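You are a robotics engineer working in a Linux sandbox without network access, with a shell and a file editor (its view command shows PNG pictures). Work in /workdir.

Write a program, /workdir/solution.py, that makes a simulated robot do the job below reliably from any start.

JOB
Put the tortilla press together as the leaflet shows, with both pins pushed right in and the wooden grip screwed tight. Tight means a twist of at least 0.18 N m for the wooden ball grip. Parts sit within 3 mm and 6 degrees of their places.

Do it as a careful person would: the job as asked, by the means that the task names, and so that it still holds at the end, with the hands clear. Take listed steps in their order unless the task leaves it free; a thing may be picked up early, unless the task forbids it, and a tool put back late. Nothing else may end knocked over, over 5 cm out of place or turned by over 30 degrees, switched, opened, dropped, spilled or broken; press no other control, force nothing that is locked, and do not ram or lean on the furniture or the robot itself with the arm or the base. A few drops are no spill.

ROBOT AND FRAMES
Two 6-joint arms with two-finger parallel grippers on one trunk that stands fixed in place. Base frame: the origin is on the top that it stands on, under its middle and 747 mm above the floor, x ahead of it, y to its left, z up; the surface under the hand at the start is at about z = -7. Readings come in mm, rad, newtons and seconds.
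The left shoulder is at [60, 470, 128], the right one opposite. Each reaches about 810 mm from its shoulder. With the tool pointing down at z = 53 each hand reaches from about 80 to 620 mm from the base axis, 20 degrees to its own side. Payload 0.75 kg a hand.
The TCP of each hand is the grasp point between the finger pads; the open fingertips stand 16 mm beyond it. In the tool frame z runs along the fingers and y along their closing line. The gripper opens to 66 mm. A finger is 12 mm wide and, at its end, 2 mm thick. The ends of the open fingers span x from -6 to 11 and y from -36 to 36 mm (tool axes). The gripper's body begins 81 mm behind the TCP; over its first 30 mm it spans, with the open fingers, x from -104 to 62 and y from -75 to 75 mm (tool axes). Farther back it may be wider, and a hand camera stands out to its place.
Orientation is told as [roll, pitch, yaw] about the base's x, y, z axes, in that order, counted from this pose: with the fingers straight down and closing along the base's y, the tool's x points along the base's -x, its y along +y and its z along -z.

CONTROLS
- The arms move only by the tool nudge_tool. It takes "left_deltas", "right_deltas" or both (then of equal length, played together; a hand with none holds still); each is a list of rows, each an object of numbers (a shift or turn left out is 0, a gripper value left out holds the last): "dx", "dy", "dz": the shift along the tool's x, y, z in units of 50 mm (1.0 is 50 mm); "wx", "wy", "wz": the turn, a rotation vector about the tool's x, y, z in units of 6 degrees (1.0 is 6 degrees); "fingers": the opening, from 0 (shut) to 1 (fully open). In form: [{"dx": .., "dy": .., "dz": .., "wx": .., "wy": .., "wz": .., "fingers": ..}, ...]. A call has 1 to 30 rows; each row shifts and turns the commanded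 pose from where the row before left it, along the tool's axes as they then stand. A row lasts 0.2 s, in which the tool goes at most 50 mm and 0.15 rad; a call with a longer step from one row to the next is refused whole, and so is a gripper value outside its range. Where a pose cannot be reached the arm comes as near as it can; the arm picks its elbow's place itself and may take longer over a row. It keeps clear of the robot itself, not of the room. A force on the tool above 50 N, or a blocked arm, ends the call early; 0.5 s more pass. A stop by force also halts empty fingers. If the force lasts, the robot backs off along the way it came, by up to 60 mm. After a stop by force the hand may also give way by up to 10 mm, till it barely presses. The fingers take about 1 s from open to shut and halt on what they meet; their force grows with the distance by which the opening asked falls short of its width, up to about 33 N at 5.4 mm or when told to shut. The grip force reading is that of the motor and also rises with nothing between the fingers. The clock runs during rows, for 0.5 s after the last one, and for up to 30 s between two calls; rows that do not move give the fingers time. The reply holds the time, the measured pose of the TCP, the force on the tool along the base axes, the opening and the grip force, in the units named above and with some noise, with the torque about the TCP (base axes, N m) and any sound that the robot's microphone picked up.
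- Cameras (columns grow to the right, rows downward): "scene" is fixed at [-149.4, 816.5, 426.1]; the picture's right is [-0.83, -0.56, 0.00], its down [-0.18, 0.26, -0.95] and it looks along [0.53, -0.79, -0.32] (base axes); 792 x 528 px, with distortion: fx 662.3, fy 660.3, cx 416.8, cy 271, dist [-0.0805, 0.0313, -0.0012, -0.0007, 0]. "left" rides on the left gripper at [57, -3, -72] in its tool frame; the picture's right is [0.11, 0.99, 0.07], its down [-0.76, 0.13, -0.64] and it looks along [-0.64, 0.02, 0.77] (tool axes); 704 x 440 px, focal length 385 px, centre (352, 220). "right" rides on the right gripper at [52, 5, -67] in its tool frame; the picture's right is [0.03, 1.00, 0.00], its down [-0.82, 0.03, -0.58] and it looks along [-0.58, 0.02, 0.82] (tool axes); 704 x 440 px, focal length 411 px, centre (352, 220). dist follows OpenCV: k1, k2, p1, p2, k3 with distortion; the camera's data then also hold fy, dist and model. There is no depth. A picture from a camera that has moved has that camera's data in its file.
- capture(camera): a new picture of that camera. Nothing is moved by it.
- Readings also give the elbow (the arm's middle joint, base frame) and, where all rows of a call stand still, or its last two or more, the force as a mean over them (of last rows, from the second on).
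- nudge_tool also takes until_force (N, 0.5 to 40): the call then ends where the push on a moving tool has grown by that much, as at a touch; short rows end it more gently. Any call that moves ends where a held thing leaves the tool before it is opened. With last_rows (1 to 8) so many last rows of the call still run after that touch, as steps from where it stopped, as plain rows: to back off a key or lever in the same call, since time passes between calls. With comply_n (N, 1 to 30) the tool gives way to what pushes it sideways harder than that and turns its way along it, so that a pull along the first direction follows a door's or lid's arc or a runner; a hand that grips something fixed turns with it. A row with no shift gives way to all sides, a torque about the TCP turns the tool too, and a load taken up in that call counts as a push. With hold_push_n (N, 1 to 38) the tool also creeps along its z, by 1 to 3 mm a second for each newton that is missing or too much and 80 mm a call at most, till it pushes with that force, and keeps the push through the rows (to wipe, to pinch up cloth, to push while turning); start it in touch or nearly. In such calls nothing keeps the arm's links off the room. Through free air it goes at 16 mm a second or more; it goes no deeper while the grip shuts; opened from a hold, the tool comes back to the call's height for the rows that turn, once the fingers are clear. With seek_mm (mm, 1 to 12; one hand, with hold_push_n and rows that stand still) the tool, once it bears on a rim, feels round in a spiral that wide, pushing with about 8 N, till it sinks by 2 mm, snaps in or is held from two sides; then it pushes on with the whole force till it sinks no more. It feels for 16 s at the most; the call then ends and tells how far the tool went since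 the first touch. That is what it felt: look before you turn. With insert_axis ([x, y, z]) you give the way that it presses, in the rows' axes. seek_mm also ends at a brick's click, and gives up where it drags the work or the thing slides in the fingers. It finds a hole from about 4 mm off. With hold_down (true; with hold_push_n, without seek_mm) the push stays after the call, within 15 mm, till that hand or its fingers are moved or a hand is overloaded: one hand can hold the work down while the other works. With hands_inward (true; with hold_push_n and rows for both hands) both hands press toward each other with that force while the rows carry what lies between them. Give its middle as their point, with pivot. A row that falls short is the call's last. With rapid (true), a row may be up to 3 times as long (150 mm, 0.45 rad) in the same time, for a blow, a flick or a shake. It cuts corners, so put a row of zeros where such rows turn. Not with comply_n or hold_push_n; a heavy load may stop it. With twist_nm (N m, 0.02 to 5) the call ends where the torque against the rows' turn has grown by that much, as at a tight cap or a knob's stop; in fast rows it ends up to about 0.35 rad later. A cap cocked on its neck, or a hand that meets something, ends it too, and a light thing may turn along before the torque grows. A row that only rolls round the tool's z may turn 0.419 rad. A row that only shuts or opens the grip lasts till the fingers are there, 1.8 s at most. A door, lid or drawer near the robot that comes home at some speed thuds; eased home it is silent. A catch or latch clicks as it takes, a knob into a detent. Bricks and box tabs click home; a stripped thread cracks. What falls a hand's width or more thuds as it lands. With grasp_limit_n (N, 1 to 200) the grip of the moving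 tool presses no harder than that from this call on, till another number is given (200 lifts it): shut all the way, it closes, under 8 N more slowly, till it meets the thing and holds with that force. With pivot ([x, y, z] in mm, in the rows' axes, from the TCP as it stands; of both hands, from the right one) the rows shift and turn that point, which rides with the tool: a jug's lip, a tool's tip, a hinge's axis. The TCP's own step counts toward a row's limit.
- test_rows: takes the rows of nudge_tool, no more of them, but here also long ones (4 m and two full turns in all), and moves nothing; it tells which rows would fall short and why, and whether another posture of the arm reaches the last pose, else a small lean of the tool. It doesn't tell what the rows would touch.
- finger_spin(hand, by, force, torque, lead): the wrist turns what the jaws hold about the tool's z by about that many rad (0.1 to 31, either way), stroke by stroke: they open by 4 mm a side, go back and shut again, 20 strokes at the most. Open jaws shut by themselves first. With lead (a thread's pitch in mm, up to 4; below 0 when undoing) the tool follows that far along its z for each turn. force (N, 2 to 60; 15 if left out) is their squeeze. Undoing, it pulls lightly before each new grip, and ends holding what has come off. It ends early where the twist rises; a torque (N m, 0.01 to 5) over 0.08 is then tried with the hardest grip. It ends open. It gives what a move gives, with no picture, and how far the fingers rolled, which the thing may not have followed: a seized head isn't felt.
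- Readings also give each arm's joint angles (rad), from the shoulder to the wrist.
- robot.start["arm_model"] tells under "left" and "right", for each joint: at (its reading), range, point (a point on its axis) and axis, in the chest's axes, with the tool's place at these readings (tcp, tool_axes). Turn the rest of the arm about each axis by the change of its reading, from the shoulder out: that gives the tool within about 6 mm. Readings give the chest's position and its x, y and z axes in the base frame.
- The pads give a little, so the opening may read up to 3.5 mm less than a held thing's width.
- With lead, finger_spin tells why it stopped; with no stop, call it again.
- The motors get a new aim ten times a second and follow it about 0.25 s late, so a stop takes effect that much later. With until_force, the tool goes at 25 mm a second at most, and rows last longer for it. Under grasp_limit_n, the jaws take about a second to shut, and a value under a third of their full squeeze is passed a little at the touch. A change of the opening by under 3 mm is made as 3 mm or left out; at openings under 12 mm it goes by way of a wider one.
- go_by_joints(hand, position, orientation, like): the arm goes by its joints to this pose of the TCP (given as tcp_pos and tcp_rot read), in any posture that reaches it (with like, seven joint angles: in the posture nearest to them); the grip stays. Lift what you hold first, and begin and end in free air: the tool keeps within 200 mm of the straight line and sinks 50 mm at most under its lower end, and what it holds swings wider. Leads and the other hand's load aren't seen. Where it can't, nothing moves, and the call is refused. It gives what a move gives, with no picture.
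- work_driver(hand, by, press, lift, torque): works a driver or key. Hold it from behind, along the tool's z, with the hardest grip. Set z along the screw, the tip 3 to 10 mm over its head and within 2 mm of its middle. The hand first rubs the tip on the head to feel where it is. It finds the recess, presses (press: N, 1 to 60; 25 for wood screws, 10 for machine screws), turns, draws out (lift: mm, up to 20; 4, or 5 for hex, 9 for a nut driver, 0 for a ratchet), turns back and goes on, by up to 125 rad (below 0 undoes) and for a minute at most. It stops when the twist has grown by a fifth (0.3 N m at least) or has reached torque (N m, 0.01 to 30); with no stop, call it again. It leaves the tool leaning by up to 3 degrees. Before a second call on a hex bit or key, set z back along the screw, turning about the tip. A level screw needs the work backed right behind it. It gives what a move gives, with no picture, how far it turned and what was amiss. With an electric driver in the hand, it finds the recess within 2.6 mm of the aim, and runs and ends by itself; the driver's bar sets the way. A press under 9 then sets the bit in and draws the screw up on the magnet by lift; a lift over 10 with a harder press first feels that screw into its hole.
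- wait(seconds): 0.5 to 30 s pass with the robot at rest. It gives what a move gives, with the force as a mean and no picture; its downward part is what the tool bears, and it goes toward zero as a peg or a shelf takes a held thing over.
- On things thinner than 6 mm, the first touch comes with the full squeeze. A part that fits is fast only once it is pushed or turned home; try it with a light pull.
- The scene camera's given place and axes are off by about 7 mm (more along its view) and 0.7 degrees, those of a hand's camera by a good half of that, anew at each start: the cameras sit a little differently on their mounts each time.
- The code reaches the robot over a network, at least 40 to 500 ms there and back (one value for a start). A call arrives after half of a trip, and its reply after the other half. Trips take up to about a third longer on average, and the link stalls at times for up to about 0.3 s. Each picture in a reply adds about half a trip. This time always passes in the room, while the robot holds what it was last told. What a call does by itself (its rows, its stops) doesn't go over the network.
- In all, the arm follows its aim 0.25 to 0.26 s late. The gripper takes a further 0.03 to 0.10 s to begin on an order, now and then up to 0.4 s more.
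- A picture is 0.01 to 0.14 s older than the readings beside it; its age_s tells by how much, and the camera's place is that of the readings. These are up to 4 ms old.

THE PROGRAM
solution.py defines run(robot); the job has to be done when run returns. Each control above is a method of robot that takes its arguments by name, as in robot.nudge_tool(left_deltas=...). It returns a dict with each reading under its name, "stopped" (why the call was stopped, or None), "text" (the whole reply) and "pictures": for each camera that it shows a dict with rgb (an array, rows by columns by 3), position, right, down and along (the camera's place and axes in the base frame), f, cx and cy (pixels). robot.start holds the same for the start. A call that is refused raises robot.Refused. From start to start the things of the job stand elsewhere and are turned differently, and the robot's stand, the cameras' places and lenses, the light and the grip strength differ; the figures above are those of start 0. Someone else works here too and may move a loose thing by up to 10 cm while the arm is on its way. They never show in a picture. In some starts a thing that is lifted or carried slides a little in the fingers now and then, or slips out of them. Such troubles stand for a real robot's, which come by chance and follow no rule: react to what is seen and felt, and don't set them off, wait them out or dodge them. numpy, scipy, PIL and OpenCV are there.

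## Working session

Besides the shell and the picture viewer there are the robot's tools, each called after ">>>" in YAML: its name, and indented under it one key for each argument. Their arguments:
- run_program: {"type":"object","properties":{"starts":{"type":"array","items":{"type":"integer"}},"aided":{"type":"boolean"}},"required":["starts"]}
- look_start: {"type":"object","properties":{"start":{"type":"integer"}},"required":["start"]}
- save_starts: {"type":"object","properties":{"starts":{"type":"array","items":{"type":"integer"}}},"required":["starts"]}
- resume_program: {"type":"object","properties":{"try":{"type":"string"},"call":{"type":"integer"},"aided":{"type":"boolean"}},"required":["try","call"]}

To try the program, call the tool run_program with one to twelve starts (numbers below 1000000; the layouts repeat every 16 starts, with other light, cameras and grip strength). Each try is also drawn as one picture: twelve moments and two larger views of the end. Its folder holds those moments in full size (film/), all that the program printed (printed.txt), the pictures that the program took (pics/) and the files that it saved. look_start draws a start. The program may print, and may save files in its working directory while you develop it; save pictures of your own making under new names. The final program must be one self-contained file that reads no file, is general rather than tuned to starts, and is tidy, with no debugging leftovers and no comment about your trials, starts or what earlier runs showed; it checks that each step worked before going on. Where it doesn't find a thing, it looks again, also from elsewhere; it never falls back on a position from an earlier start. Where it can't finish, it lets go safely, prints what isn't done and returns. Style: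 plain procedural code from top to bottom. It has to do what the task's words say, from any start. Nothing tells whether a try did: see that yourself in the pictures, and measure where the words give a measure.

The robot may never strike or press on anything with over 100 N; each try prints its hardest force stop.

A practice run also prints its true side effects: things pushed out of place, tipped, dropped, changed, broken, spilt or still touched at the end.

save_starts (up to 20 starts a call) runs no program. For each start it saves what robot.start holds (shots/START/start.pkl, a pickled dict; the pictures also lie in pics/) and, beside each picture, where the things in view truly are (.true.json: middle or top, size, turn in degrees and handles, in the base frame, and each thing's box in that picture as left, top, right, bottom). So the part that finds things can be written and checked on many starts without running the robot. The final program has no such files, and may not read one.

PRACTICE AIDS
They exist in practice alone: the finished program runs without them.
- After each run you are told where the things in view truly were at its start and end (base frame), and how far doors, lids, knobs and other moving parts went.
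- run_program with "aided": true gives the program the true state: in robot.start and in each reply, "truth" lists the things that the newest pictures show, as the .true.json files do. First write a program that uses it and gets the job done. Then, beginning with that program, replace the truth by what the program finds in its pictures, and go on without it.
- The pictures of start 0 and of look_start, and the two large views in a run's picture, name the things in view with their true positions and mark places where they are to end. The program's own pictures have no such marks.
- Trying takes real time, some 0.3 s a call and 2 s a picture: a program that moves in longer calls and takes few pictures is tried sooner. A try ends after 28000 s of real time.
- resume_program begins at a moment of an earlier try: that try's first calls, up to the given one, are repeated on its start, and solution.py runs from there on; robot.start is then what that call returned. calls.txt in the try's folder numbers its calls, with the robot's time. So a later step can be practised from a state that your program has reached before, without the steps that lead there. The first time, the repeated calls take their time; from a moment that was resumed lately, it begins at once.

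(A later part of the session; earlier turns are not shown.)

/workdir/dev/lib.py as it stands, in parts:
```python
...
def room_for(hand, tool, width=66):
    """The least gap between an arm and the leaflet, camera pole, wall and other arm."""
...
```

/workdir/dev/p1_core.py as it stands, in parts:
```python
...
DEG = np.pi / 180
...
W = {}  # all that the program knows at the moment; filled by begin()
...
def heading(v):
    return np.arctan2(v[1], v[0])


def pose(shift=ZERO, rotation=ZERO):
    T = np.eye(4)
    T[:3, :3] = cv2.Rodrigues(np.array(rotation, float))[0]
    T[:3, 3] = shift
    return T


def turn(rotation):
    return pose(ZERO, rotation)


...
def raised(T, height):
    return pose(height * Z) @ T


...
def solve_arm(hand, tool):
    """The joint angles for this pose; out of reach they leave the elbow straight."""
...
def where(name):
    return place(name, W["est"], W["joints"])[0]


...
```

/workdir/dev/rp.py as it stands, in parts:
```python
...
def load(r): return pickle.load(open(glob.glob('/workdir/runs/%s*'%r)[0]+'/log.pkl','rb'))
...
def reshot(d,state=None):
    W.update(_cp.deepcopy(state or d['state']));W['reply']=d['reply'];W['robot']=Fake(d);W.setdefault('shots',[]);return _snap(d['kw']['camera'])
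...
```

```bash
cd /workdir && ls runs | tail -5; cat runs/029_start44/notes.txt | cut -c1-170 | head -150
```

```text
028_start0
029_start32
029_start39
029_start43
029_start44
[23] == base known t=54
[38] closed on plate 0.70 [-2.   1.   1.5]
[40] == plate held t=87
[47] not seen 46 base 0.00
[47] not seen 47 base 0.00
[60] not seen 59 base 0.00
[60] not seen 60 base 0.00
[73] not seen 72 base 0.00
[73] not seen 73 base 0.00
[80] == setback t=183
[93] == base known t=208
[110] closed on plate 0.60 [-2.   1.5  1.6]
[112] == plate held t=246
[119] not seen 119 base 0.00
[124] not seen 124 base 0.00
[124] between [-0.1  0.1  9.9]
[130] lies plate [0.8 0.8 0.4] 0.39
[130] == plate t=271
[135] slide [276.1  -2.8   4.3] [ -30.   60. -115.] right 0.60 7 [ -1.  -97.9  66.4]
[141] closed on base 1.20 [-1.   0.9  0.3]
[162] slid [259.9  62.5 -93.4]
[162] lies plate [-0.3  0.5  0.6] 0.09
[162] slide [259.5  62.2 -93.5] [-20. -10. -15.] left 0.00 8 [ -1.  -98.1  66.4]
[170] closed on base 1.20 [ 0.1  1.1 -0.6]
[191] slid [ 236.7   52.9 -106.6]
[191] lies plate [-0.5  0.8  0.6] 0.15
[203] closed on first pin -1.40 [ 0.  -0.9 -0.8]
[205] == first pin held t=414
[217] entered [ 3.8  0.6 -1.1]
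[219]   push [-40.    0.2  -0.9] 10 [ 237.3   53.9 -105.8]
[221]   push [-36.7   0.2  -1.7] 11 [ 237.3   53.9 -105.8]
[223]   push [-33.8   0.1  -1.2] 10 [ 237.9   54.7 -105.1]
[225]   push [-31.5   0.1  -1.1] 11 [ 238.    55.1 -104.9]
[227]   push [-29.6  -0.2  -0.5] 12 [ 238.5   55.9 -104.1]
[229]   push [-28.2  -0.4  -0.5] 11 [ 239.7   57.2 -102.7]
[231]   push [-26.2  -0.4  -1. ] 12 [ 240.9   59.3 -100.8]
[233]   push [-25.5  -0.5  -1.3] 13 [242.1  61.8 -98.6]
[235]   push [-24.4  -0.8  -1. ] 12 [243.2  65.  -96.2]
[235] hold down [-36.2  45.5  31.1] 20
[241] held [-36.6  46.7  34.5] [-4.6  6.  36.6]
[244]   push [-19.   -0.1  -1. ] 16 [243.3  65.2 -95.9]
[246]   push [-13.7  -0.   -1.2] 18 [243.4  64.9 -96. ]
[248]   push [-4.5 -0.3 -1.3] 18 [243.4  64.9 -96.1]
[250]   push [ 0.2 -0.3 -1.3] 16 [243.4  65.2 -95.9]
[252]   push [ 0.2 -0.4 -1.4] 24 [243.4  65.2 -95.9]
[261] checked first pin [-15.4   0.2   0.3]
[263] checked first pin [-15.5   0.1   0.5]
[263] == setback t=490
[272] == base known t=509
[283] closed on first pin -1.40 [-0.1  1.3  0. ]
[284] == first pin held t=533
[286]   push [-13.1  -0.2   1.7] 12 [243.5  65.8 -96.6]
[288]   push [-5.9 -0.   1.6] 12 [243.5  66.1 -96.2]
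[290]   push [-4.2 -0.8  0.6] 14 [244.8  68.1 -94.6]
[292]   push [-4.  -1.6  0.1] 15 [246.2  70.4 -92.8]
[294]   push [-4.3 -1.3  0.5] 15 [247.6  72.9 -90.7]
[294] hold down [-36.3  45.6  31.1] 16
[301] held [-35.6  45.7  34.4] [-0.9 -0.6 31.2]
[304]   push [-0.1  0.1  0.7] 18 [247.7  73.4 -90.5]
[306]   push [-0.2  0.2  0.9] 24 [247.7  73.5 -90.6]
[308] ! right hand out of reach, approached as far as the arm can: row 1 (row 1: the arm can't take that pose from this posture; short by 0.0 mm and 0.052 rad)
[315] checked first pin [-14.4   0.7   0.4]
[317] checked first pin [-14.6   0.7   1. ]
[317] == setback t=585
[326] == base known t=603
[336] closed on first pin -1.50 [0.4 0.5 0.6]
[337] == first pin held t=624
[339]   push [-11.9   0.2   1.2] 12 [247.8  74.2 -90.5]
[341]   push [-4.8  0.4  1.6] 12 [248.1  74.7 -90.1]
[343]   push [-4.2 -0.5  0.8] 15 [249.2  76.3 -88.5]
[345]   push [-3.6 -1.   0.4] 15 [250.8  78.7 -86.7]
[345] hold down [-36.3  45.6  31.1] 17
[351] held [-36.7  46.9  34.7] [-1.  -0.9 28.9]
[354]   push [ 0.7 -0.7  0.3] 17 [250.7  79.2 -86.5]
[356]   push [ 0.8 -0.4 -1. ] 22 [250.7  79.4 -86.4]
[365] checked first pin [-14.7   0.6   0.6]
[367] checked first pin [-15.1   0.7   0.8]
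[367] == setback t=670
[377] == base known t=690
[388] closed on first pin -1.50 [-0.2  0.7  0.8]
[389] == first pin held t=714
[391]   push [-13.6  -0.3   1.3] 12 [250.5  81.1 -86.2]
[393]   push [-12.2  -0.5   1.8] 11 [252.4  83.5 -84.2]
[395]   push [-11.6  -0.3   1.3] 14 [254.   85.3 -82.1]
[397]   push [-11.1  -0.3   1.1] 13 [255.4  88.  -79.8]
[397] hold down [-36.3  45.6  31.1] 14
[403] held [-36.4  46.1  34.8] [-2.6 -2.  30.3]
[406]   push [-6.   0.2  0.7] 16 [255.8  88.  -79.6]
[408]   push [ 0.4  0.2 -0.5] 20 [255.7  88.1 -79.6]
[410]   push [ 1.2 -0.3 -0.7] 23 [255.7  87.9 -79.6]
[417] ! stopped in row 5 (right hand): the force on the tool passed its limit at 57 N (the readings are from after the stop); the commanded pose is now the measured one
[420] checked first pin [10.3  0.   0.1]
[420] == first pin t=763
[424] slide [252.3  83.  -79.9] [  0. -30. -10.] right 0.00 8 [ -1.  -98.4  66.6]
[433] closed on base 1.00 [-0.8  0.1 -0.9]
[455] slid [255.1  65.5 -89.5]
[471] ! stopped in row 4 (right hand): the force on the tool passed its limit at 55 N (the readings are from after the stop); the commanded pose is now the measured one
[472] closed on lever 0.70 [-7.8 -4.2  8.8]
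[474] == lever held t=863
[487] not seen 487 base 0.00
[487] between [ 0.2 -2.3  7.5]
[495] lies lever [0.2 0.1 0.6] 1.84
[495] == lever t=896
[509] closed on second pin -0.30 [-0.2  0.6  1.2]
[511] == second pin held t=927
[522] entered [ 4.2 -0.4  0.8]
[524]   push [-39.3  -0.3   0.4] 11 [259.1  68.6 -88.9]
[526]   push [-38.3   0.2  -0.1] 11 [258.9  70.2 -90.4]
[528]   push [-37.9   0.2  -0.3] 12 [258.1  72.1 -91.8]
[528] hold down [-36.3 -45.6  31.1] 23
[534] held [-34.4 -47.1  34.1] [ 1.6 -0.5 28.4]
[537]   push [-34.9   0.2  -0.5] 13 [258.4  71.7 -91.9]
[539]   push [-29.7   0.2  -0.2] 13 [257.9  71.5 -91.9]
[541]   push [-25.7   0.2  -0.5] 13 [258.1  72.  -92. ]
[543]   push [-17.8   0.3  -0.7] 13 [258.2  71.6 -92. ]
[545]   push [-11.1   0.5  -0.4] 13 [258.3  71.6 -92.1]
[547]   push [-3.9 -0.6  2. ] 12 [257.9  72.1 -92. ]
[549]   push [-0.6  0.2  0.5] 22 [258.   71.9 -92.2]
[551]   push [-0.5  0.1  0.8] 28 [257.9  72.  -92.2]
[560] checked second pin [-14.8   0.2   0.4]
[562] checked second pin [-14.6   0.5   0.6]
[562] == setback t=999
[570] == base known t=1016
[580] closed on second pin -1.50 [-0.5  0.4 -0.5]
[581] == second pin held t=1037
[583]   push [-14.    0.3  -0. ] 14 [257.9  73.3 -93. ]
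[585]   push [-13.1   1.2   0.3] 14 [257.6  76.  -95.5]
[585] hold down [-36.3 -45.6  31.1] 16
[591] held [-36.7 -45.   33. ] [ 0.4 -3.3 29.2]
[594]   push [-6.7  0.1  0.2] 14 [257.9  76.8 -95.5]
[596]   push [-0.5 -0.   0.7] 17 [257.8  77.  -95.7]
[598]   push [-0.5  0.3  0.6] 25 [257.8  77.1 -95.7]
[607] checked second pin [-10.9   0.1   0.2]
[609] checked second pin [-10.8   0.3   0.5]
[609] == setback t=1083
[618] == base known t=1102
[629] closed on second pin -1.50 [ 0.8 -0.1  0.4]
[630] == second pin held t=1126
[632]   push [-10.1   0.5   0.3] 14 [257.5  77.8 -96.5]
[634]   push [-9.7  1.2  1.1] 14 [257.4  80.5 -98.3]
[636]   push [-8.9  1.5  1.1] 15 [ 257.4   84.  -100.8]
[636] hold down [-36.3 -45.6  31.1] 13
[643] held [-35.1 -45.8  33.1] [ 0.8 -0.3 28.3]
[646]   push [-1.5  0.6  1. ] 14 [ 257.7   84.9 -100.6]
[648]   push [-0.6  0.7  0.6] 23 [ 257.6   84.9 -100.7]
[657] checked second pin [-9.9 -0.4 -0. ]
[659] checked second pin [-9.7 -0.2  0.2]
[659] == setback t=1174
[667] == base known t=1191
[677] closed on second pin -1.50 [ 0.1 -0.5 -0.3]
```

```bash
cd /workdir && cat dev/rp.py; cat dev/calls.py; ls runs/029_start44
```

```text
import sys,glob,pickle;sys.path.insert(0,'/workdir/dev')
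import lib
from lib import *
from lib import _snap,_see,_cp,_TC,_TN
def load(r): return pickle.load(open(glob.glob('/workdir/runs/%s*'%r)[0]+'/log.pkl','rb'))
class Fake:
    def __init__(s,d): s.d=d
    def capture(s,camera): return {'pictures':{camera:{**s.d['picture'],'rgb':cv2.imdecode(s.d['picture']['rgb'],1)}}}
def reshot(d,state=None):
    W.update(_cp.deepcopy(state or d['state']));W['reply']=d['reply'];W['robot']=Fake(d);W.setdefault('shots',[]);return _snap(d['kw']['camera'])
def overlay(shot,fits,z=1):
    im=cv2.resize(((shot['rgb'][:,:,::-1]/255.)**.6*255).astype(np.uint8),None,fx=z,fy=z,interpolation=cv2.INTER_CUBIC);P=[]
    for name,est,ok in fits:
        e=in_sight(shot,name,est)
        if len(e[0]):
            P=predict(shot,name,est,*e)[0]
            for u in P: cv2.circle(im,tuple((((u+.5)*z-.5)*8).round().astype(int).tolist()),8,((255,255,0) if name!='base' else (0,255,255)) if ok else (255,0,255),-1,cv2.LINE_AA,3)
    return np.ascontiguousarray(im[::-1,::-1]),((np.array([703,439])-np.median(P,0))*z if len(P) else np.array([352,220])*z)
def sheet(ims,cols,out='/tmp/m.png'):
    while len(ims)%cols: ims.append(ims[0]*0)
    cv2.imwrite(out,np.vstack([np.hstack(ims[i:i+cols]) for i in range(0,len(ims),cols)]))
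def label(im,t): cv2.putText(im,t,(3,14),0,.45,(0,0,0),3);cv2.putText(im,t,(3,14),0,.45,(255,255,255),1);return im
if __name__=='__main__':
    # rp.py zoom run:a-b run:n ...   zoom<=1 whole picture; >1 crop round the last fitted part
    z=float(sys.argv[1]);ims=[]
    for a in sys.argv[2:]:
        r,ns=a.split(':');L=load(r)
        for n in ns.split(','):
          n,_,xy=n.partition('@');lo,hi=int(n.split('-')[0]),int(n.split('-')[-1])
          for d in L:
            if d['call']=='capture' and lo<=d['n']<=hi:
                s=reshot(d)
                if d['fits']: W['parent']=d['fits'][-1]['parent']
                im,c=overlay(s,[(f['name'],f['est'],f['ok']) for f in d['fits']],max(z,1))
                if xy: c=np.array(list(map(float,xy.split('x'))))*z
                im=cv2.resize(im,None,fx=z,fy=z,interpolation=cv2.INTER_AREA) if z<=1 else cv2.getRectSubPix(im,(400,340),tuple(map(float,c)))
                ims.append(label(im,'%s:%d %s '%(r,d['n'],s['hand'][0])+' '.join('%s %.2f'%(f['name'][:3],f['q']) for f in d['fits'])))
    sheet(ims,min(len(ims),max(1,1450//ims[0].shape[1])))
__all__=[k for k in globals() if not k.startswith('__')]
from rp import *
L=load(sys.argv[1]);a,b=map(int,sys.argv[2].split('-'))
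for d in L:
    if a<=d['n']<=b and d['call'] not in('mark','start'):
        if d['call']=='capture': print(d['n'],'pic',d['kw']['camera'],[(f['name'],round(f['q'],2)) for f in d['fits']]);continue
        h=d['kw'].get('hand') or ('left' if 'left_deltas' in d['kw'] else 'right');R=d['kw'].get(h+'_deltas',[])
        print(d['n'],h[0],len(R),'f' if any('fingers' in r for r in R) else '',np.array(d[h+'_tcp_pos']),np.array(d[h+'_ft_force']),d[h+'_opening'],d['stopped'] or '')
calls.txt
film
film.png
log.pkl
notes.txt
pics
printed.txt
solution.py
```

```bash
cd /workdir/dev && python3 calls.py 029_start44 243-263; python3 calls.py 029_start44 405-420; python3 calls.py 029_start44 548-560; python3 calls.py 029_start44 464-475
```

```text
243 r 4  [338.5   3.7  46. ] [ -5.5 -15.6  -2.9] 17.0 
244 pic right [('first pin', 0.41), ('base', 0.4)]
245 r 4  [339.3   8.5  45.6] [ -7.6 -17.1  -0.9] 17.0 
246 pic right [('first pin', 0.4), ('base', 0.38)]
247 r 5  [340.4  17.8  45.1] [ -6.8 -17.3  -0.6] 17.0 
248 pic right [('first pin', 0.38), ('base', 0.38)]
249 r 4  [340.9  23.1  45. ] [ -6.6 -15.8  -2.8] 17.0 
250 pic right [('first pin', 0.43), ('base', 0.42)]
251 r 2  [341.   23.2  45. ] [ -9.1 -22.9  -0.8] 17.0 
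252 pic right [('first pin', 0.42), ('base', 0.41)]
253 r 9  [337.8   6.3  44.9] [4.2 7.7 3.9] 17.0 
254 r 2 f [337.4   5.7  45.1] [-2.9 -4.  -0.7] 31.0 
255 r 5  [338.7   0.7  89.1] [-3.4 -3.9 -1.3] 31.0 
256 l 8  [281.9 103.4  51.9] [-1.1 -0.1  2.1] 3.5 
257 l 5  [282.8 106.3  93.3] [-0.9 -0.5 -2.9] 3.5 
258 l 16  [300.4 397.3 169.9] [ 1.7 -1.8  0.2] 3.5 
259 r 4  [350.4   6.6 127.2] [5.5 8.7 2. ] 31.0 
260 r 2 f [349.1   5.1 126.7] [-2.4 -2.1 -2.3] 65.9 
261 pic right [('base', 0.38), ('first pin', 0.4)]
262 r 13  [315.9   8.  135. ] [4.6 8.8 1.8] 65.9 
263 pic right [('base', 0.33), ('first pin', 0.38)]
405 r 4  [361.6  66.   46.3] [ -8.3 -17.3   1. ] 17.0 
406 pic right [('first pin', 0.52), ('base', 0.38)]
407 r 4  [360.8  73.1  45.4] [-10.7 -22.4   2.2] 17.3 
408 pic right [('first pin', 0.49), ('base', 0.41)]
409 r 2  [360.9  73.3  45.4] [-11.4 -25.5   3. ] 17.3 
410 pic right [('first pin', 0.52), ('base', 0.43)]
411 r 8  [362.   55.2  45.6] [ 6.9 10.9  2.9] 17.0 
412 r 2 f [357.8  48.5  42.4] [ 0.7 -0.1  1.7] 31.0 
413 r 7  [339.   20.8  28.1] [ 4.   7.8 15.3] 32.0 
414 l 8  [289.8 144.6  51.9] [1.  0.5 2.6] 4.8 
415 l 5  [283.6 145.6  90.8] [ 0.3  0.7 -2.8] 4.5 
416 l 22  [295.5 396.5 169.1] [ 1.  -0.3 -1.6] 4.5 
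417 r 5  [330.3   8.   29.7] [-4.4 -6.7 -0.2] 31.0 stopped in row 5 (right hand): the force on the tool passed its limit at 57 N (the readings are from after the stop); the commanded pose is now the measured one
418 r 5  [361.4  42.6 135.4] [5.2 9.3 1.2] 33.9 
419 r 2 f [361.4  42.9 135.2] [5.7 9.3 2.2] 65.9 
420 pic right [('base', 0.44), ('first pin', 0.21)]
548 r 4  [156.5  34.3  72.4] [ -1.2 -22.    4. ] 17.3 
549 pic right [('second pin', 0.51), ('base', 0.37)]
550 r 2  [156.4  34.7  72.3] [ -3.  -27.5   6. ] 17.0 
551 pic right [('second pin', 0.5), ('base', 0.35)]
552 r 8  [155.8  22.   71.1] [2.  7.6 3.7] 17.3 
553 r 2 f [155.7  22.   71. ] [-0.5 -0.7  0.5] 32.0 
554 r 5  [152.   13.9 104.7] [ 0.1  0.3 -2.2] 32.0 
555 l 8  [209.7 121.   51.9] [ 0.2 -0.5  2.1] 4.2 
556 l 5  [206.7 124.   92.2] [-0.4  0.3 -3.1] 4.2 
557 l 23  [295.2 398.1 167.3] [ 0.4  0.2 -3. ] 4.2 
558 r 6  [168.5  31.6 158.8] [-1.1 -5.2 -0.7] 32.0 
559 r 2 f [168.5  31.7 158.9] [-1.2 -4.9 -1.2] 65.9 
560 pic right [('base', 0.37), ('second pin', 0.35)]
464 r 2 f [ 420.3 -139.7   63.2] [0.9 1.  2. ] 33.9 
465 r 6  [ 419.2 -138.1   28.7] [0.7 0.5 2. ] 33.9 
466 r 4  [ 419.3 -138.5   23.7] [-5.1 -3.7 19.9] 35.2 
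467 r 5  [ 419.5 -138.4   23.6] [-13.  -12.5  24.6] 35.5 
468 r 5  [ 419.8 -138.3   23.6] [-15.8 -13.2  32.8] 35.8 
469 r 5  [ 424.3 -135.2   23.6] [-13.  -12.   34.6] 35.2 
470 r 5  [ 424.4 -135.2   23.5] [-11.4  -9.9  42.7] 35.5 
471 r 5  [ 423.9 -135.1   23.7] [-1.1 -1.2  3.2] 34.2 stopped in row 4 (right hand): the force on the tool passed its limit at 55 N (the readings are from after the stop); the commanded pose is now the measured one
472 r 2 f [ 423.4 -134.9   23.9] [ 0.  -0.6  0.2] 14.4 
473 r 4  [ 423.  -135.4   56.7] [-0.1  0.9 -4.6] 14.4 
474 pic right [('lever', 0.49)]
475 r 4  [ 422.6 -135.7  111.4] [ 0.7 -1.  -3.1] 14.4 
```

```bash
cd /workdir; for s in 39 32 43; do echo "== $s"; cat runs/029_start$s/notes.txt | cut -c1-170 | grep -v "  push" | head -48; done
```

```text
== 39
[23] == base known t=50
[38] closed on plate 0.50 [1.1 0.9 1.9]
[40] == plate held t=72
[47] not seen 47 base 0.00
[57] not seen 57 base 0.00
[57] between [-0.5  0.5 12. ]
[65] lies plate [0.4 0.3 0.5] 0.50
[65] == plate t=101
[72] slide [316.4 -21.4 -80. ] [-70.  80. -30.] left 0.00 8 [  -1.1 -103.5   69.5]
[81] closed on base 0.90 [-0.6  0.1 -0.8]
[83] ! stopped in row 5 (left hand): the held thing left the tool; the commanded pose is now the measured one
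[95] slid [291.2   5.3 -93.1]
[95] lies plate [0.9 0.7 0.7] 0.28
[95] slide [291.    5.6 -93. ] [-40.  50. -15.] right 0.50 8 [  -1.1 -100.1   67.9]
[101] closed on base 1.00 [ 0.1 -0.4  1.3]
[105] ! stopped in row 5 (right hand): the held thing left the tool; the commanded pose is now the measured one
[106] ! stopped in row 1 (right hand): the held thing left the tool; the commanded pose is now the measured one
[112] not seen 110 base 0.05
[112] not seen 112 base 0.03
[121] slid [ 268.8   34.4 -104.8]
[121] lies plate [0.9 0.9 0.6] 0.16
[121] slide [ 268.8   34.2 -104.7] [-20.  20.  -5.] left 0.00 8 [  -1.1 -103.5   69.5]
[127] closed on base 0.90 [ 1.2 -0.1  0.1]
[148] slid [ 246.3   55.4 -109.2]
[148] lies plate [0.8 0.7 0.7] 0.15
[167] closed on first pin -1.50 [-1.8 -0.4  1.5]
[169] == first pin held t=277
[182] entered [-1.5 -0.6 -3. ]
[195] entered [ 4.8 -0.2  1.2]
[217] checked first pin [-7.4  0.7  0.7]
[219] checked first pin [-7.6  0.4  0.9]
[219] == setback t=328
[228] == base known t=344
[241] closed on first pin -1.50 [-1.1 -0.9 -0.7]
[242] == first pin held t=364
[254] checked first pin [-7.   0.7  0.7]
[256] checked first pin [-7.2  0.6  0.9]
[256] == setback t=380
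[265] == base known t=395
[276] closed on first pin -1.50 [-0.2 -0.5  0.5]
[277] == first pin held t=416
[289] checked first pin [-5.5  0.5  0.3]
[291] checked first pin [-5.8  0.1  0.7]
[291] == setback t=432
[300] == base known t=448
[310] closed on first pin -1.80 [ 0.1 -0.1  1. ]
[311] == first pin held t=465
[323] checked first pin [-8.3  0.6  0.4]
== 32
[23] == base known t=57
[38] closed on plate 0.40 [-0.9 -0.7  2. ]
[40] == plate held t=88
[47] not seen 47 base 0.00
[53] not seen 53 base 0.00
[53] between [-1.   1.4 18.5]
[70] not seen 70 base 0.00
[70] between [ 1.3  0.5 13.5]
[81] lies plate [0.3 0.5 0.9] 1.23
[81] == plate t=143
[86] slide [286.3 -42.9 -79.5] [-40.  90. -30.] left 0.00 8 [ -1.  -94.9  64.7]
[93] closed on base 0.70 [0.2 0.7 1.2]
[98] ! stopped in row 5 (left hand): the held thing left the tool; the commanded pose is now the measured one
[110] slid [ 249.4   30.4 -106.3]
[110] lies plate [0.7 0.3 0.9] 1.33
[121] closed on first pin -1.50 [0.8 1.  1.3]
[123] == first pin held t=234
[139] entered [3.6 0.  1.6]
[143] hold down [-35.  44.  30.] 18
[150] held [-33.2  45.1  34.9] [-0.8  0.4 30.7]
[180] checked first pin [-8.4  0.4  0.4]
[182] checked first pin [-8.8  0.3  0.7]
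[182] == setback t=317
[191] == base known t=336
[201] closed on first pin -1.50 [ 0.5 -0.5 -0. ]
[202] == first pin held t=356
[206] hold down [-35.  44.  30.] 16
[212] held [-33.5  43.2  33.4] [-2.8 -1.1 27.5]
[246] entered [ 3.4 -0.7  0.7]
[250] hold down [-35.  44.  30.] 18
[257] held [-34.4  43.9  34.9] [-1.7 -1.5 33.1]
[293] not seen 293 base 0.00
[296] == setback t=488
[313] == base known t=519
[329] closed on plate 0.40 [2.1 0.3 2. ]
[331] == plate held t=548
[339] not seen 339 base 0.00
[347] not seen 347 base 0.00
[347] between [ 0.5 -0.8 11.1]
[359] lies plate [ 0.2 -0.2  1. ] 0.17
[359] == plate t=582
[364] slide [280.7  35.7 -79.6] [-30.  20. -30.] left 0.00 8 [ -1.  -94.9  64.6]
[373] closed on base 0.80 [-0.4  1.1  0.6]
[394] slid [ 249.4   57.3 -108.2]
[394] lies plate [-0.4  0.   0.9] 0.24
[410] closed on first pin -1.50 [ 1.7 -0.5  0.8]
[412] == first pin held t=679
[424] entered [ 3.1 -0.3  0.7]
== 43
[23] == base known t=53
[39] closed on plate 0.40 [-0.7  0.1  1.8]
[41] == plate held t=83
[48] not seen 48 base 0.00
[55] not seen 55 base 0.00
[55] between [-0.6  2.1 10.8]
[60] lies plate [0.2 0.2 0.2] 0.82
[60] == plate t=107
[66] slide [282.2 -23.4  65.7] [ -40.   80. -175.] right 0.50 8 [ -1.1 -97.7  66.6]
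[73] closed on base 1.00 [ 0.8 -0.4 -0.8]
[75] ! stopped in row 6 (right hand): the held thing left the tool; the commanded pose is now the measured one
[82] not seen 80 base 0.04
[82] not seen 82 base 0.04
[92] slid [276.3 -30.4  58.7]
[92] lies plate [-0.4  0.3  0.1] 0.51
[92] slide [276.2 -30.3  58.8] [ -50.   90. -165.] left 1.00 8 [ -1.1 100.8  41.4]
[101] closed on base 1.00 [-0.  -0.8 -1. ]
[105] ! stopped in row 5 (left hand): the held thing left the tool; the commanded pose is now the measured one
[112] not seen 110 base 0.12
[112] not seen 112 base 0.10
[117] slid [256.3  23.2  27.9]
[117] lies plate [-0.4 -1.   0.1] 0.48
[117] slide [256.3  23.4  27.9] [ -40.   10. -135.] right 0.50 8 [ -1.1 -97.5  66.5]
[125] closed on base 1.10 [-1.3 -0.1  0. ]
[129] ! stopped in row 7 (right hand): the held thing left the tool; the commanded pose is now the measured one
[141] slid [191.1  31.7 -15.1]
[141] lies plate [-0.5 -2.2  0.2] 1.10
[141] == setback t=267
[150] == base known t=284
[167] closed on plate 0.40 [-0.2  1.   1.4]
[169] == plate held t=317
[176] not seen 175 base 0.00
[176] not seen 176 base 0.00
[189] not seen 188 base 0.00
[189] not seen 189 base 0.00
[202] not seen 201 base 0.00
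[202] not seen 202 base 0.00
[209] == setback t=406
[223] == base known t=431
[238] closed on plate 0.40 [0.3 0.5 1.1]
[240] == plate held t=457
[247] not seen 246 base 0.00
[247] not seen 247 base 0.00
[261] not seen 260 base 0.00
[261] not seen 261 base 0.00
[262] ! stopped in row 6 (left hand): the held thing left the tool; the commanded pose is now the measured one
[262] == setback t=505
[277] not seen 277 base 0.00
```

```bash
cd /workdir/dev && python3 rp.py 0.5 029_start44:46,47,118,119,463,474 029_start43:175,176,47,48,80,82; python3 calls.py 029_start43 67-78;  python3 calls.py 029_start43 100-108; python3 calls.py 029_start39 80-86; python3 calls.py 029_start32 92-101
```

```text
67 r 22  [378.4 -60.  113.7] [-4.7 -6.3 -1.2] 66.0 
68 pic right [('base', 0.36)]
69 r 2 f [378.7 -59.9 113.7] [-3.4 -6.6 -1.4] 66.0 
70 r 5  [375.4 -56.3  88.2] [ 0.3 -0.1  2.8] 66.0 
71 r 2  [374.6 -58.9  85.3] [2.5 5.  0.5] 66.0 
72 r 4  [373.6 -60.1  68.4] [1.1 1.3 2.1] 66.0 
73 r 2 f [373.8 -60.5  66. ] [-1.2 -2.3  0.2] 53.1 
74 r 3  [367.9 -65.9  66.2] [ 2.2 -7.7 -4.3] 54.0 
75 r 6  [323.8 -49.4  73.4] [-0.5 -2.4 -0.5] 0.0 stopped in row 6 (right hand): the held thing left the tool; the commanded pose is now the measured one
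76 r 2  [324.1 -51.5  73.6] [1.2 3.6 1.2] 0.0 
77 r 2 f [324.5 -52.2  73.2] [0.1 1.9 1.1] 66.0 
78 r 5  [323.9 -56.4 113.6] [-1.5 -1.5 -2.7] 66.0 
100 l 2  [193.8  17.4  40.6] [-0.3  0.8  1. ] 66.0 
101 l 2 f [191.7  16.7  40.6] [-0.1  1.2  0.5] 53.1 
102 l 5  [194.9  40.4  41.4] [  5.6 -16.4  -6.4] 53.1 
103 l 6  [198.5  80.4  42.5] [  6.4 -14.7  -9.4] 53.1 
104 l 6  [208.6 113.2  44.5] [  6.1 -14.5  -9.5] 53.4 
105 l 6  [228.7 134.4  47.4] [ 0.  -0.2 -0.9] 0.0 stopped in row 5 (left hand): the held thing left the tool; the commanded pose is now the measured one
106 l 1  [228.7 134.4  47.4] [-0.3 -0.1  0.8] 0.0 
107 l 2 f [228.7 134.7  47.4] [-0.4  0.1  1.3] 66.0 
108 l 5  [227.8 135.6  90.6] [ 0.  -0.9 -2.1] 66.0 
80 l 3  [206.  -47.3  75. ] [-0.5 -0.4  2. ] 65.5 
81 l 2 f [205.4 -46.4  74.5] [ 1.4 -2.6 10.3] 54.3 
82 l 4  [198.4 -32.   73.7] [  6.8 -15.3  -3.2] 54.3 
83 l 5  [168.9  -5.9  80.7] [-1.6  0.6  0.2] 0.0 stopped in row 5 (left hand): the held thing left the tool; the commanded pose is now the measured one
84 l 2  [164.2  -6.7  80. ] [ 0.6 -3.7  1.1] 0.0 
85 l 2 f [163.8  -5.7  80. ] [ 0.1 -0.3  0. ] 66.1 
86 l 5  [163.1  -3.3 121.2] [ 0.2 -0.3 -2.7] 66.1 
92 l 4  [198.5 -71.2  66. ] [-0.1  0.   1.2] 65.6 
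93 l 2 f [198.4 -70.9  63.9] [0.1 2.2 0.2] 49.8 
94 l 4  [190.7 -52.8  63.5] [  5.5 -14.3  -3.8] 50.2 
95 l 5  [180.5 -27.1  63.7] [  4.3 -13.6  -5.7] 50.7 
96 l 4  [172.   -5.2  64. ] [  3.4 -11.6  -7.7] 50.7 
97 l 5  [165.   19.   65.2] [  5.2 -11.2 -10.4] 50.7 
98 l 5  [149.4  40.8  77.7] [-0.6 -1.  -0.3] 0.0 stopped in row 5 (left hand): the held thing left the tool; the commanded pose is now the measured one
99 l 1  [149.   40.6  77.7] [-0.4  2.1  1. ] 0.0 
100 l 2 f [148.8  40.4  77.6] [-0.3  0.6  1. ] 66.0 
101 l 5  [147.7  42.4 120.5] [-0.2 -0.2 -1.9] 66.0 
```

View /tmp/m.png

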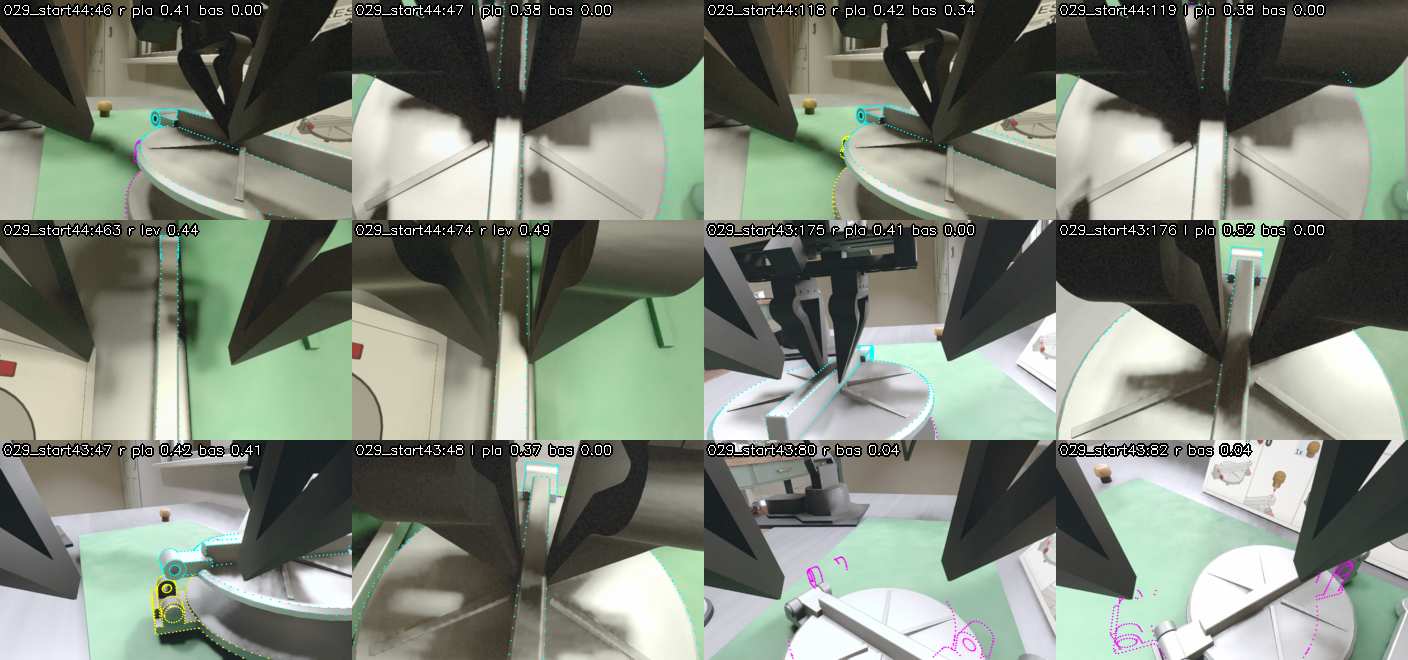

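```bash
cd /workdir/dev && ls . ../runs/029_start44/film; python3 rp.py 0.66 029_start44:457-461; python3 - <<'E'
from rp import *
L=load('029_start44')
d=[d for d in L if d['n']==463 and d['call']=='capture'][0]
s=reshot(d)
print(W['board'][:3,3],heading(W['board'][:3,0])/DEG,W['board size'],where('lever')[:3,3],heading(where('lever')[:3,0])/DEG)
for t in L[0]['start']['truth']: print(t['name'],t.get('centre'),t.get('size'),t.get('yaw'))
print()
for t in [d for d in L if d.get('truth') and d['n']<=463][-1]['truth']: print(t['name'],t.get('centre'),t.get('size'),t.get('yaw'))
T=raised(where('right'),-45)
print(room_for('right',T,33),T)
E
```

```text
.:
build.py
calls.py
crop.py
fing.py
fit0.pkl
fit0.py
fit1.py
fit2.py
geo.py
jt.py
lay.py
lib.py
models.py
mont.py
o_bias.py
o_false.py
o_find.py
o_hold.py
o_mouth.py
o_pin.py
o_tip.py
o_top.py
ov.py
p1_core.py
p2_find.py
p3_move.py
p4_look.py
p5_take.py
p6_slide.py
p7_pins.py
p8_grip.py
p9_run.py
probe_lib.py
rp.py
t1.py
t2.py
t3.py
t4.py
t_grip.py
t_id.py
t_pin.py
t_settle.py
t_survey.py
th.pkl
wrap.py

../runs/029_start44/film:
00_0s.png
01_69s.png
02_107s.png
03_175s.png
04_248s.png
05_390s.png
06_537s.png
07_781s.png
08_918s.png
09_1132s.png
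10_1322s.png
11_1612s.png
[285.8  29.8   0. ] -6.115501403808595 [146.4 416.9] [ 402.8 -246.     8.3] -9.444879336462611
tortilla press base [275.0, -2.0, 39.0] [168.0, 232.0, 65.0] 5.0
press top plate [355.0, 244.0, 19.0] [164.0, 192.0, 26.0] -6.0
hinge pin [288.0, -336.0, 15.0] [66.0, 18.0, 18.0] -176.0
press lever [412.0, -130.0, 19.0] [27.0, 231.0, 26.0] -8.0
hinge pin [342.0, -271.0, 15.0] [66.0, 18.0, 18.0] 23.0
wooden ball grip [293.0, 379.0, 25.0] [33.0, 33.0, 37.0] -1.0

tortilla press base [253.0, 66.0, 39.0] [168.0, 232.0, 65.0] -89.0
press top plate [267.0, 68.0, 40.0] [164.0, 192.0, 26.0] -89.0
hinge pin [280.0, -341.0, 16.0] [66.0, 18.0, 18.0] -177.0
press lever [418.0, -140.0, 10.0] [27.0, 231.0, 26.0] -9.0
hinge pin [354.0, 39.0, 36.0] [66.0, 18.0, 18.0] -89.0
wooden ball grip [289.0, 374.0, 25.0] [33.0, 33.0, 37.0] -2.0
green drying board [278.0, 30.0, 9.0] [831.0, 292.0, 24.0] -97.0
tortilla press leaflet [576.0, 48.0, 130.0] [420.0, 193.0, 265.0] -94.0
-20.51812360566717 [[   0.2    1.     0.1  422.5]
 [   1.    -0.2    0.2 -139.9]
 [   0.2    0.    -1.    17.8]
 [   0.     0.     0.     1. ]]
```

View /tmp/m.png

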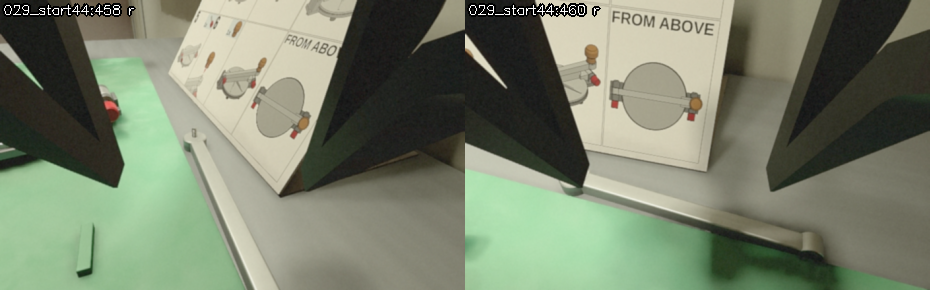

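View /workdir/runs/029_start44/film.png

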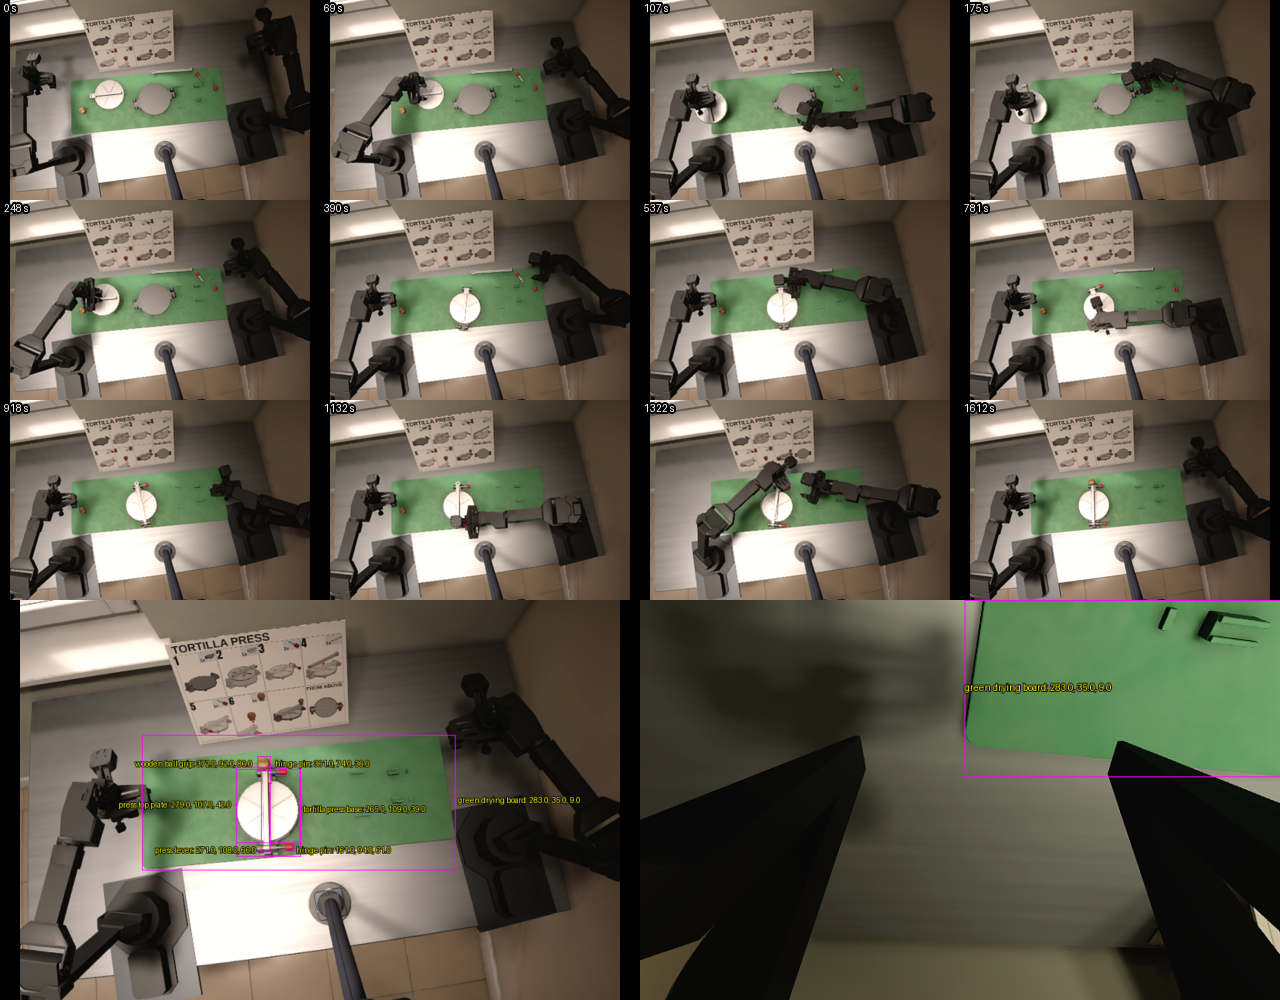

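```bash
cd /workdir/dev && cat > o_aim.py <<'E'
from rp import *
L=load(sys.argv[1]); h=sys.argv[2]; rng=[tuple(map(int,a.split('-'))) for a in sys.argv[3:]]
def meas(d): return pose(d[h+"_tcp_pos"],Rotation.from_euler("xyz", d[h+"_tcp_rot"]).as_rotvec())@turn(np.pi*Y)
aim=meas(L[0]['start']);E=[]
for d in L:
    if d['call']!='nudge_tool': continue
    R=d['kw'].get(h+'_deltas',[])
    for r in R: aim=aim@pose(50*np.array([r.get(k,0) for k in('dx','dy','dz')]),6*DEG*np.array([r.get(k,0) for k in('wx','wy','wz')]))
    ex=[l for l in d['text'].split('\n') if 'reach' in l or 'stopped in' in l]
    if d['stopped'] or (ex and R): aim=meas(d)
    if R or ex:
        e=(solve_arm(h,aim)-solve_arm(h,meas(d)))*1000
        if any(a<=d['n']<=b for a,b in rng) or ex: print(d['n'],len(R),e.round(),(aim-meas(d))[:3,3],np.array(d[h+'_ft_force']),ex[0][:60] if ex else '')
E
python3 o_aim.py 029_start44 right 1-6 200-262 305-316 409-424 545-559
```

```text
200 5 [-3.  6.  4.  4. -3. -2.] [-1.  -1.2 -3.3] [0.6 1.4 1.5] 
201 4 [ 7.  7.  4. 11. -2. -5.] [-3.9  2.4 -3.4] [1.1 0.  2. ] 
202 1 [ 8.  5. -4. 10. -0. -5.] [-1.4  4.4 -0.7] [-1.3 -1.2  0. ] 
203 2 [ 8.  4. -3. 15. -8. -5.] [-0.7  5.7 -0.5] [-2.9 -3.2  1.8] 
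204 4 [  6. -16.  -9.   8.   1.  -4.] [1.3 5.3 8.3] [ 0.1 -0.5 -3.5] 
206 22 [  9.   0. -13.   7.  -4.  13.] [-2.2  6.9  3.4] [-1.7 -4.5  0.3] 
207 1 [  8. -27.   6.  12.  -7.   1.] [-4.5  4.3 11.1] [ 3.2  4.7 -0.9] 
209 2 [  6.  -5.  -4.  15.  -8. -10.] [-3.1  6.   3.5] [-2.7 -4.7  0.1] 
210 3 [ 7. -4. -9. 14. -6. -6.] [-2.8  6.8  4.6] [-2.6 -4.4  0. ] 
211 2 [-1. -4. -7. 16. -8. -7.] [-0.1  4.8  4. ] [-2.9 -4.3 -0.3] 
213 2 [  0.  -5.  -5.  15. -10.  -6.] [-0.2  4.9  4. ] [-3.  -5.2 -0.7] 
214 2 [ 6. -2. -8. 14. -9. -6.] [-2.7  6.6  3.4] [-2.8 -4.7 -0.2] 
215 2 [ 6. -3. -8. 15. -8. -7.] [-2.8  6.6  3.8] [-2.5 -5.3 -0.2] 
216 2 [  8.  -2.  -7.  14. -20.  -5.] [-2.3  8.7  3.1] [ -4.4 -10.2   3.4] 
218 2 [  7.   0. -14.  14. -15.  -5.] [-1.5  9.4  4.1] [-5.3 -9.2  1.7] 
220 3 [  5.  -2. -12.  15. -16.  -6.] [-1.   8.8  4.7] [ -5.6 -10.3   0.8] 
222 2 [ -2.  -5. -12.  15. -23.  -6.] [3.  8.4 6.7] [-4.9 -8.8  1.2] 
224 3 [ -1.   2. -22.  14.  -9. -10.] [2.7 8.  5.8] [ -6.1 -10.1   0.7] 
226 2 [  9.  -1. -22.  16. -13.  -8.] [-1.8 11.4  7.1] [ -5.7 -11.3   0.9] 
228 3 [ 11.  -3. -20.  16. -10. -16.] [-3.5 11.1  7.4] [ -4.8 -10.6   0. ] 
230 4 [ 14.  -4. -21.  13.  -7. -10.] [-4.7 11.6  8.4] [ -5.  -11.4  -1.4] 
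232 4 [ 14.  -9. -12.  18. -18. -10.] [-5.9 12.2  9. ] [ -5.2 -12.2  -1.9] 
234 4 [ 13. -12. -11.  24. -17. -17.] [-6.6 12.3 10.5] [ -6.1 -11.9  -2.8] 
243 4 [ 18.  -9. -20.  22. -16.  -8.] [-7.9 14.8 11.1] [ -5.5 -15.6  -2.9] 
245 4 [ 21. -10. -20.  19. -31.  -6.] [-7.4 17.8 12. ] [ -7.6 -17.1  -0.9] 
247 5 [ 21. -14. -17.  18. -32.   7.] [-7.5 17.5 13.6] [ -6.8 -17.3  -0.6] 
249 4 [ 20. -14. -20.  22. -29.   1.] [-8.2 17.6 14.9] [ -6.6 -15.8  -2.8] 
251 2 [ 21. -15. -22.  20. -42.   2.] [-6.7 20.3 16. ] [ -9.1 -22.9  -0.8] 
253 9 [-11.  -7.   9.   8.  12.  -2.] [ 1.9 -5.5  1.5] [4.2 7.7 3.9] 
254 2 [-11.  -7.  10.   9.   7.  -4.] [ 2.3 -4.9  1.3] [-2.9 -4.  -0.7] 
255 5 [ -7. -28.  13.  12. -17.  -1.] [ 2.1  0.9 11.2] [-3.4 -3.9 -1.3] 
259 4 [ -8. -32.   8.  17.  -6. -11.] [ 0.8 -1.  15.7] [5.5 8.7 2. ] 
260 2 [ -8. -32.   6.  16. -14. -11.] [ 2.1  0.5 16.2] [-2.4 -2.1 -2.3] 
262 13 [  2. -34.  11.  12. -10.   5.] [-3.3  1.  14.9] [4.6 8.8 1.8] 
305 3 [ 20.  -0. -21.  24. -34.  10.] [-7.3 18.   9.3] [ -9.2 -24.2   3.4] 
307 9 [-19.  -4.  23.   8.  19.  -0.] [  2.7 -12.4  -5.3] [ 4.9 12.2  5.8] 
308 2 [0. 0. 0. 0. 0. 0.] [0. 0. 0.] [ 0.1 -1.7 -0.3] right hand out of reach, approached as far as the arm can: r
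309 5 [  17.   30. -137.   -4.   82.   38.] [-0.5 16.7 25.6] [ 1.1  1.3 -2.3] 
313 4 [  18.   36. -131.   -3.   76.   37.] [-2.2 14.7 21.2] [ 4.1  5.8 -0.1] 
314 2 [  19.   38. -135.   -6.   81.   38.] [-2.3 14.4 21.1] [5.4 7.4 1.4] 
316 13 [  23.  213. -446.   -4.  239.   19.] [-5.4 17.1 10.2] [-4.2 -8.5 -2. ] 
409 2 [  40.  152. -337.   -1.  144.   70.] [-11.7  29.5  13.5] [-11.4 -25.5   3. ] 
411 8 [  24.  156. -313.    1.  211.   52.] [-12.3   7.8   1.2] [ 6.9 10.9  2.9] 
412 2 [  24.  158. -327.    2.  184.   53.] [-8.1 14.5  4.4] [ 0.7 -0.1  1.7] 
413 7 [  24.  177. -263.   11.  202.   63.] [-16.6  -1.2 -21.5] [ 4.   7.8 15.3] 
417 5 [0. 0. 0. 0. 0. 0.] [0. 0. 0.] [-4.4 -6.7 -0.2] stopped in row 5 (right hand): the force on the tool passed 
418 5 [ -6.  -4. -18.  -1.  12.  -1.] [ 3.3 -1.4  8.1] [5.2 9.3 1.2] 
419 2 [ -5.  -5. -18.  -3.  14.   3.] [ 3.3 -1.7  8.3] [5.7 9.3 2.2] 
421 10 [  3.  -2. -12. -24.   8.  20.] [ 1.9 -1.3  2.9] [3.7 2.7 0.5] 
423 14 [  7.  22. -29. -10.  19.   9.] [ 1.9  3.9 -0.6] [-3.4 -4.2 -1.7] 
471 5 [0. 0. 0. 0. 0. 0.] [0. 0. 0.] [-1.1 -1.2  3.2] stopped in row 4 (right hand): the force on the tool passed 
546 3 [ 13.  -2. -14.  29. -19.  -5.] [-8.6 10.2  7.9] [ -1.1 -11.6   0.3] 
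548 4 [ 17.   9. -31.  29. -12.  -7.] [-10.1  13.7   7.3] [ -1.2 -22.    4. ] 
550 2 [ 20.   9. -29.  23. -33.   1.] [-9.7 16.8  7.6] [ -3.  -27.5   6. ] 
552 8 [-0.  0. 14. 22. 24. -7.] [-6.  -7.6 -4.7] [2.  7.6 3.7] 
553 2 [-0.  0. 14. 22. 25. -7.] [-5.9 -7.6 -4.6] [-0.5 -0.7  0.5] 
554 5 [ -3. -19. -17.  24.  13.  -4.] [-2.3  3.2 14.9] [ 0.1  0.3 -2.2] 
558 6 [  2.  -2.  -5.  19.  -2. -12.] [-4.3  2.4  2.6] [-1.1 -5.2 -0.7] 
559 2 [  1.  -1.  -6.  20.  -1. -13.] [-4.3  2.3  2.5] [-1.2 -4.9 -1.2] 
865 2 [0. 0. 0. 0. 0. 0.] [0. 0. 0.] [-0.7 -1.4  0.3] right hand out of reach, approached as far as the arm can: r
```

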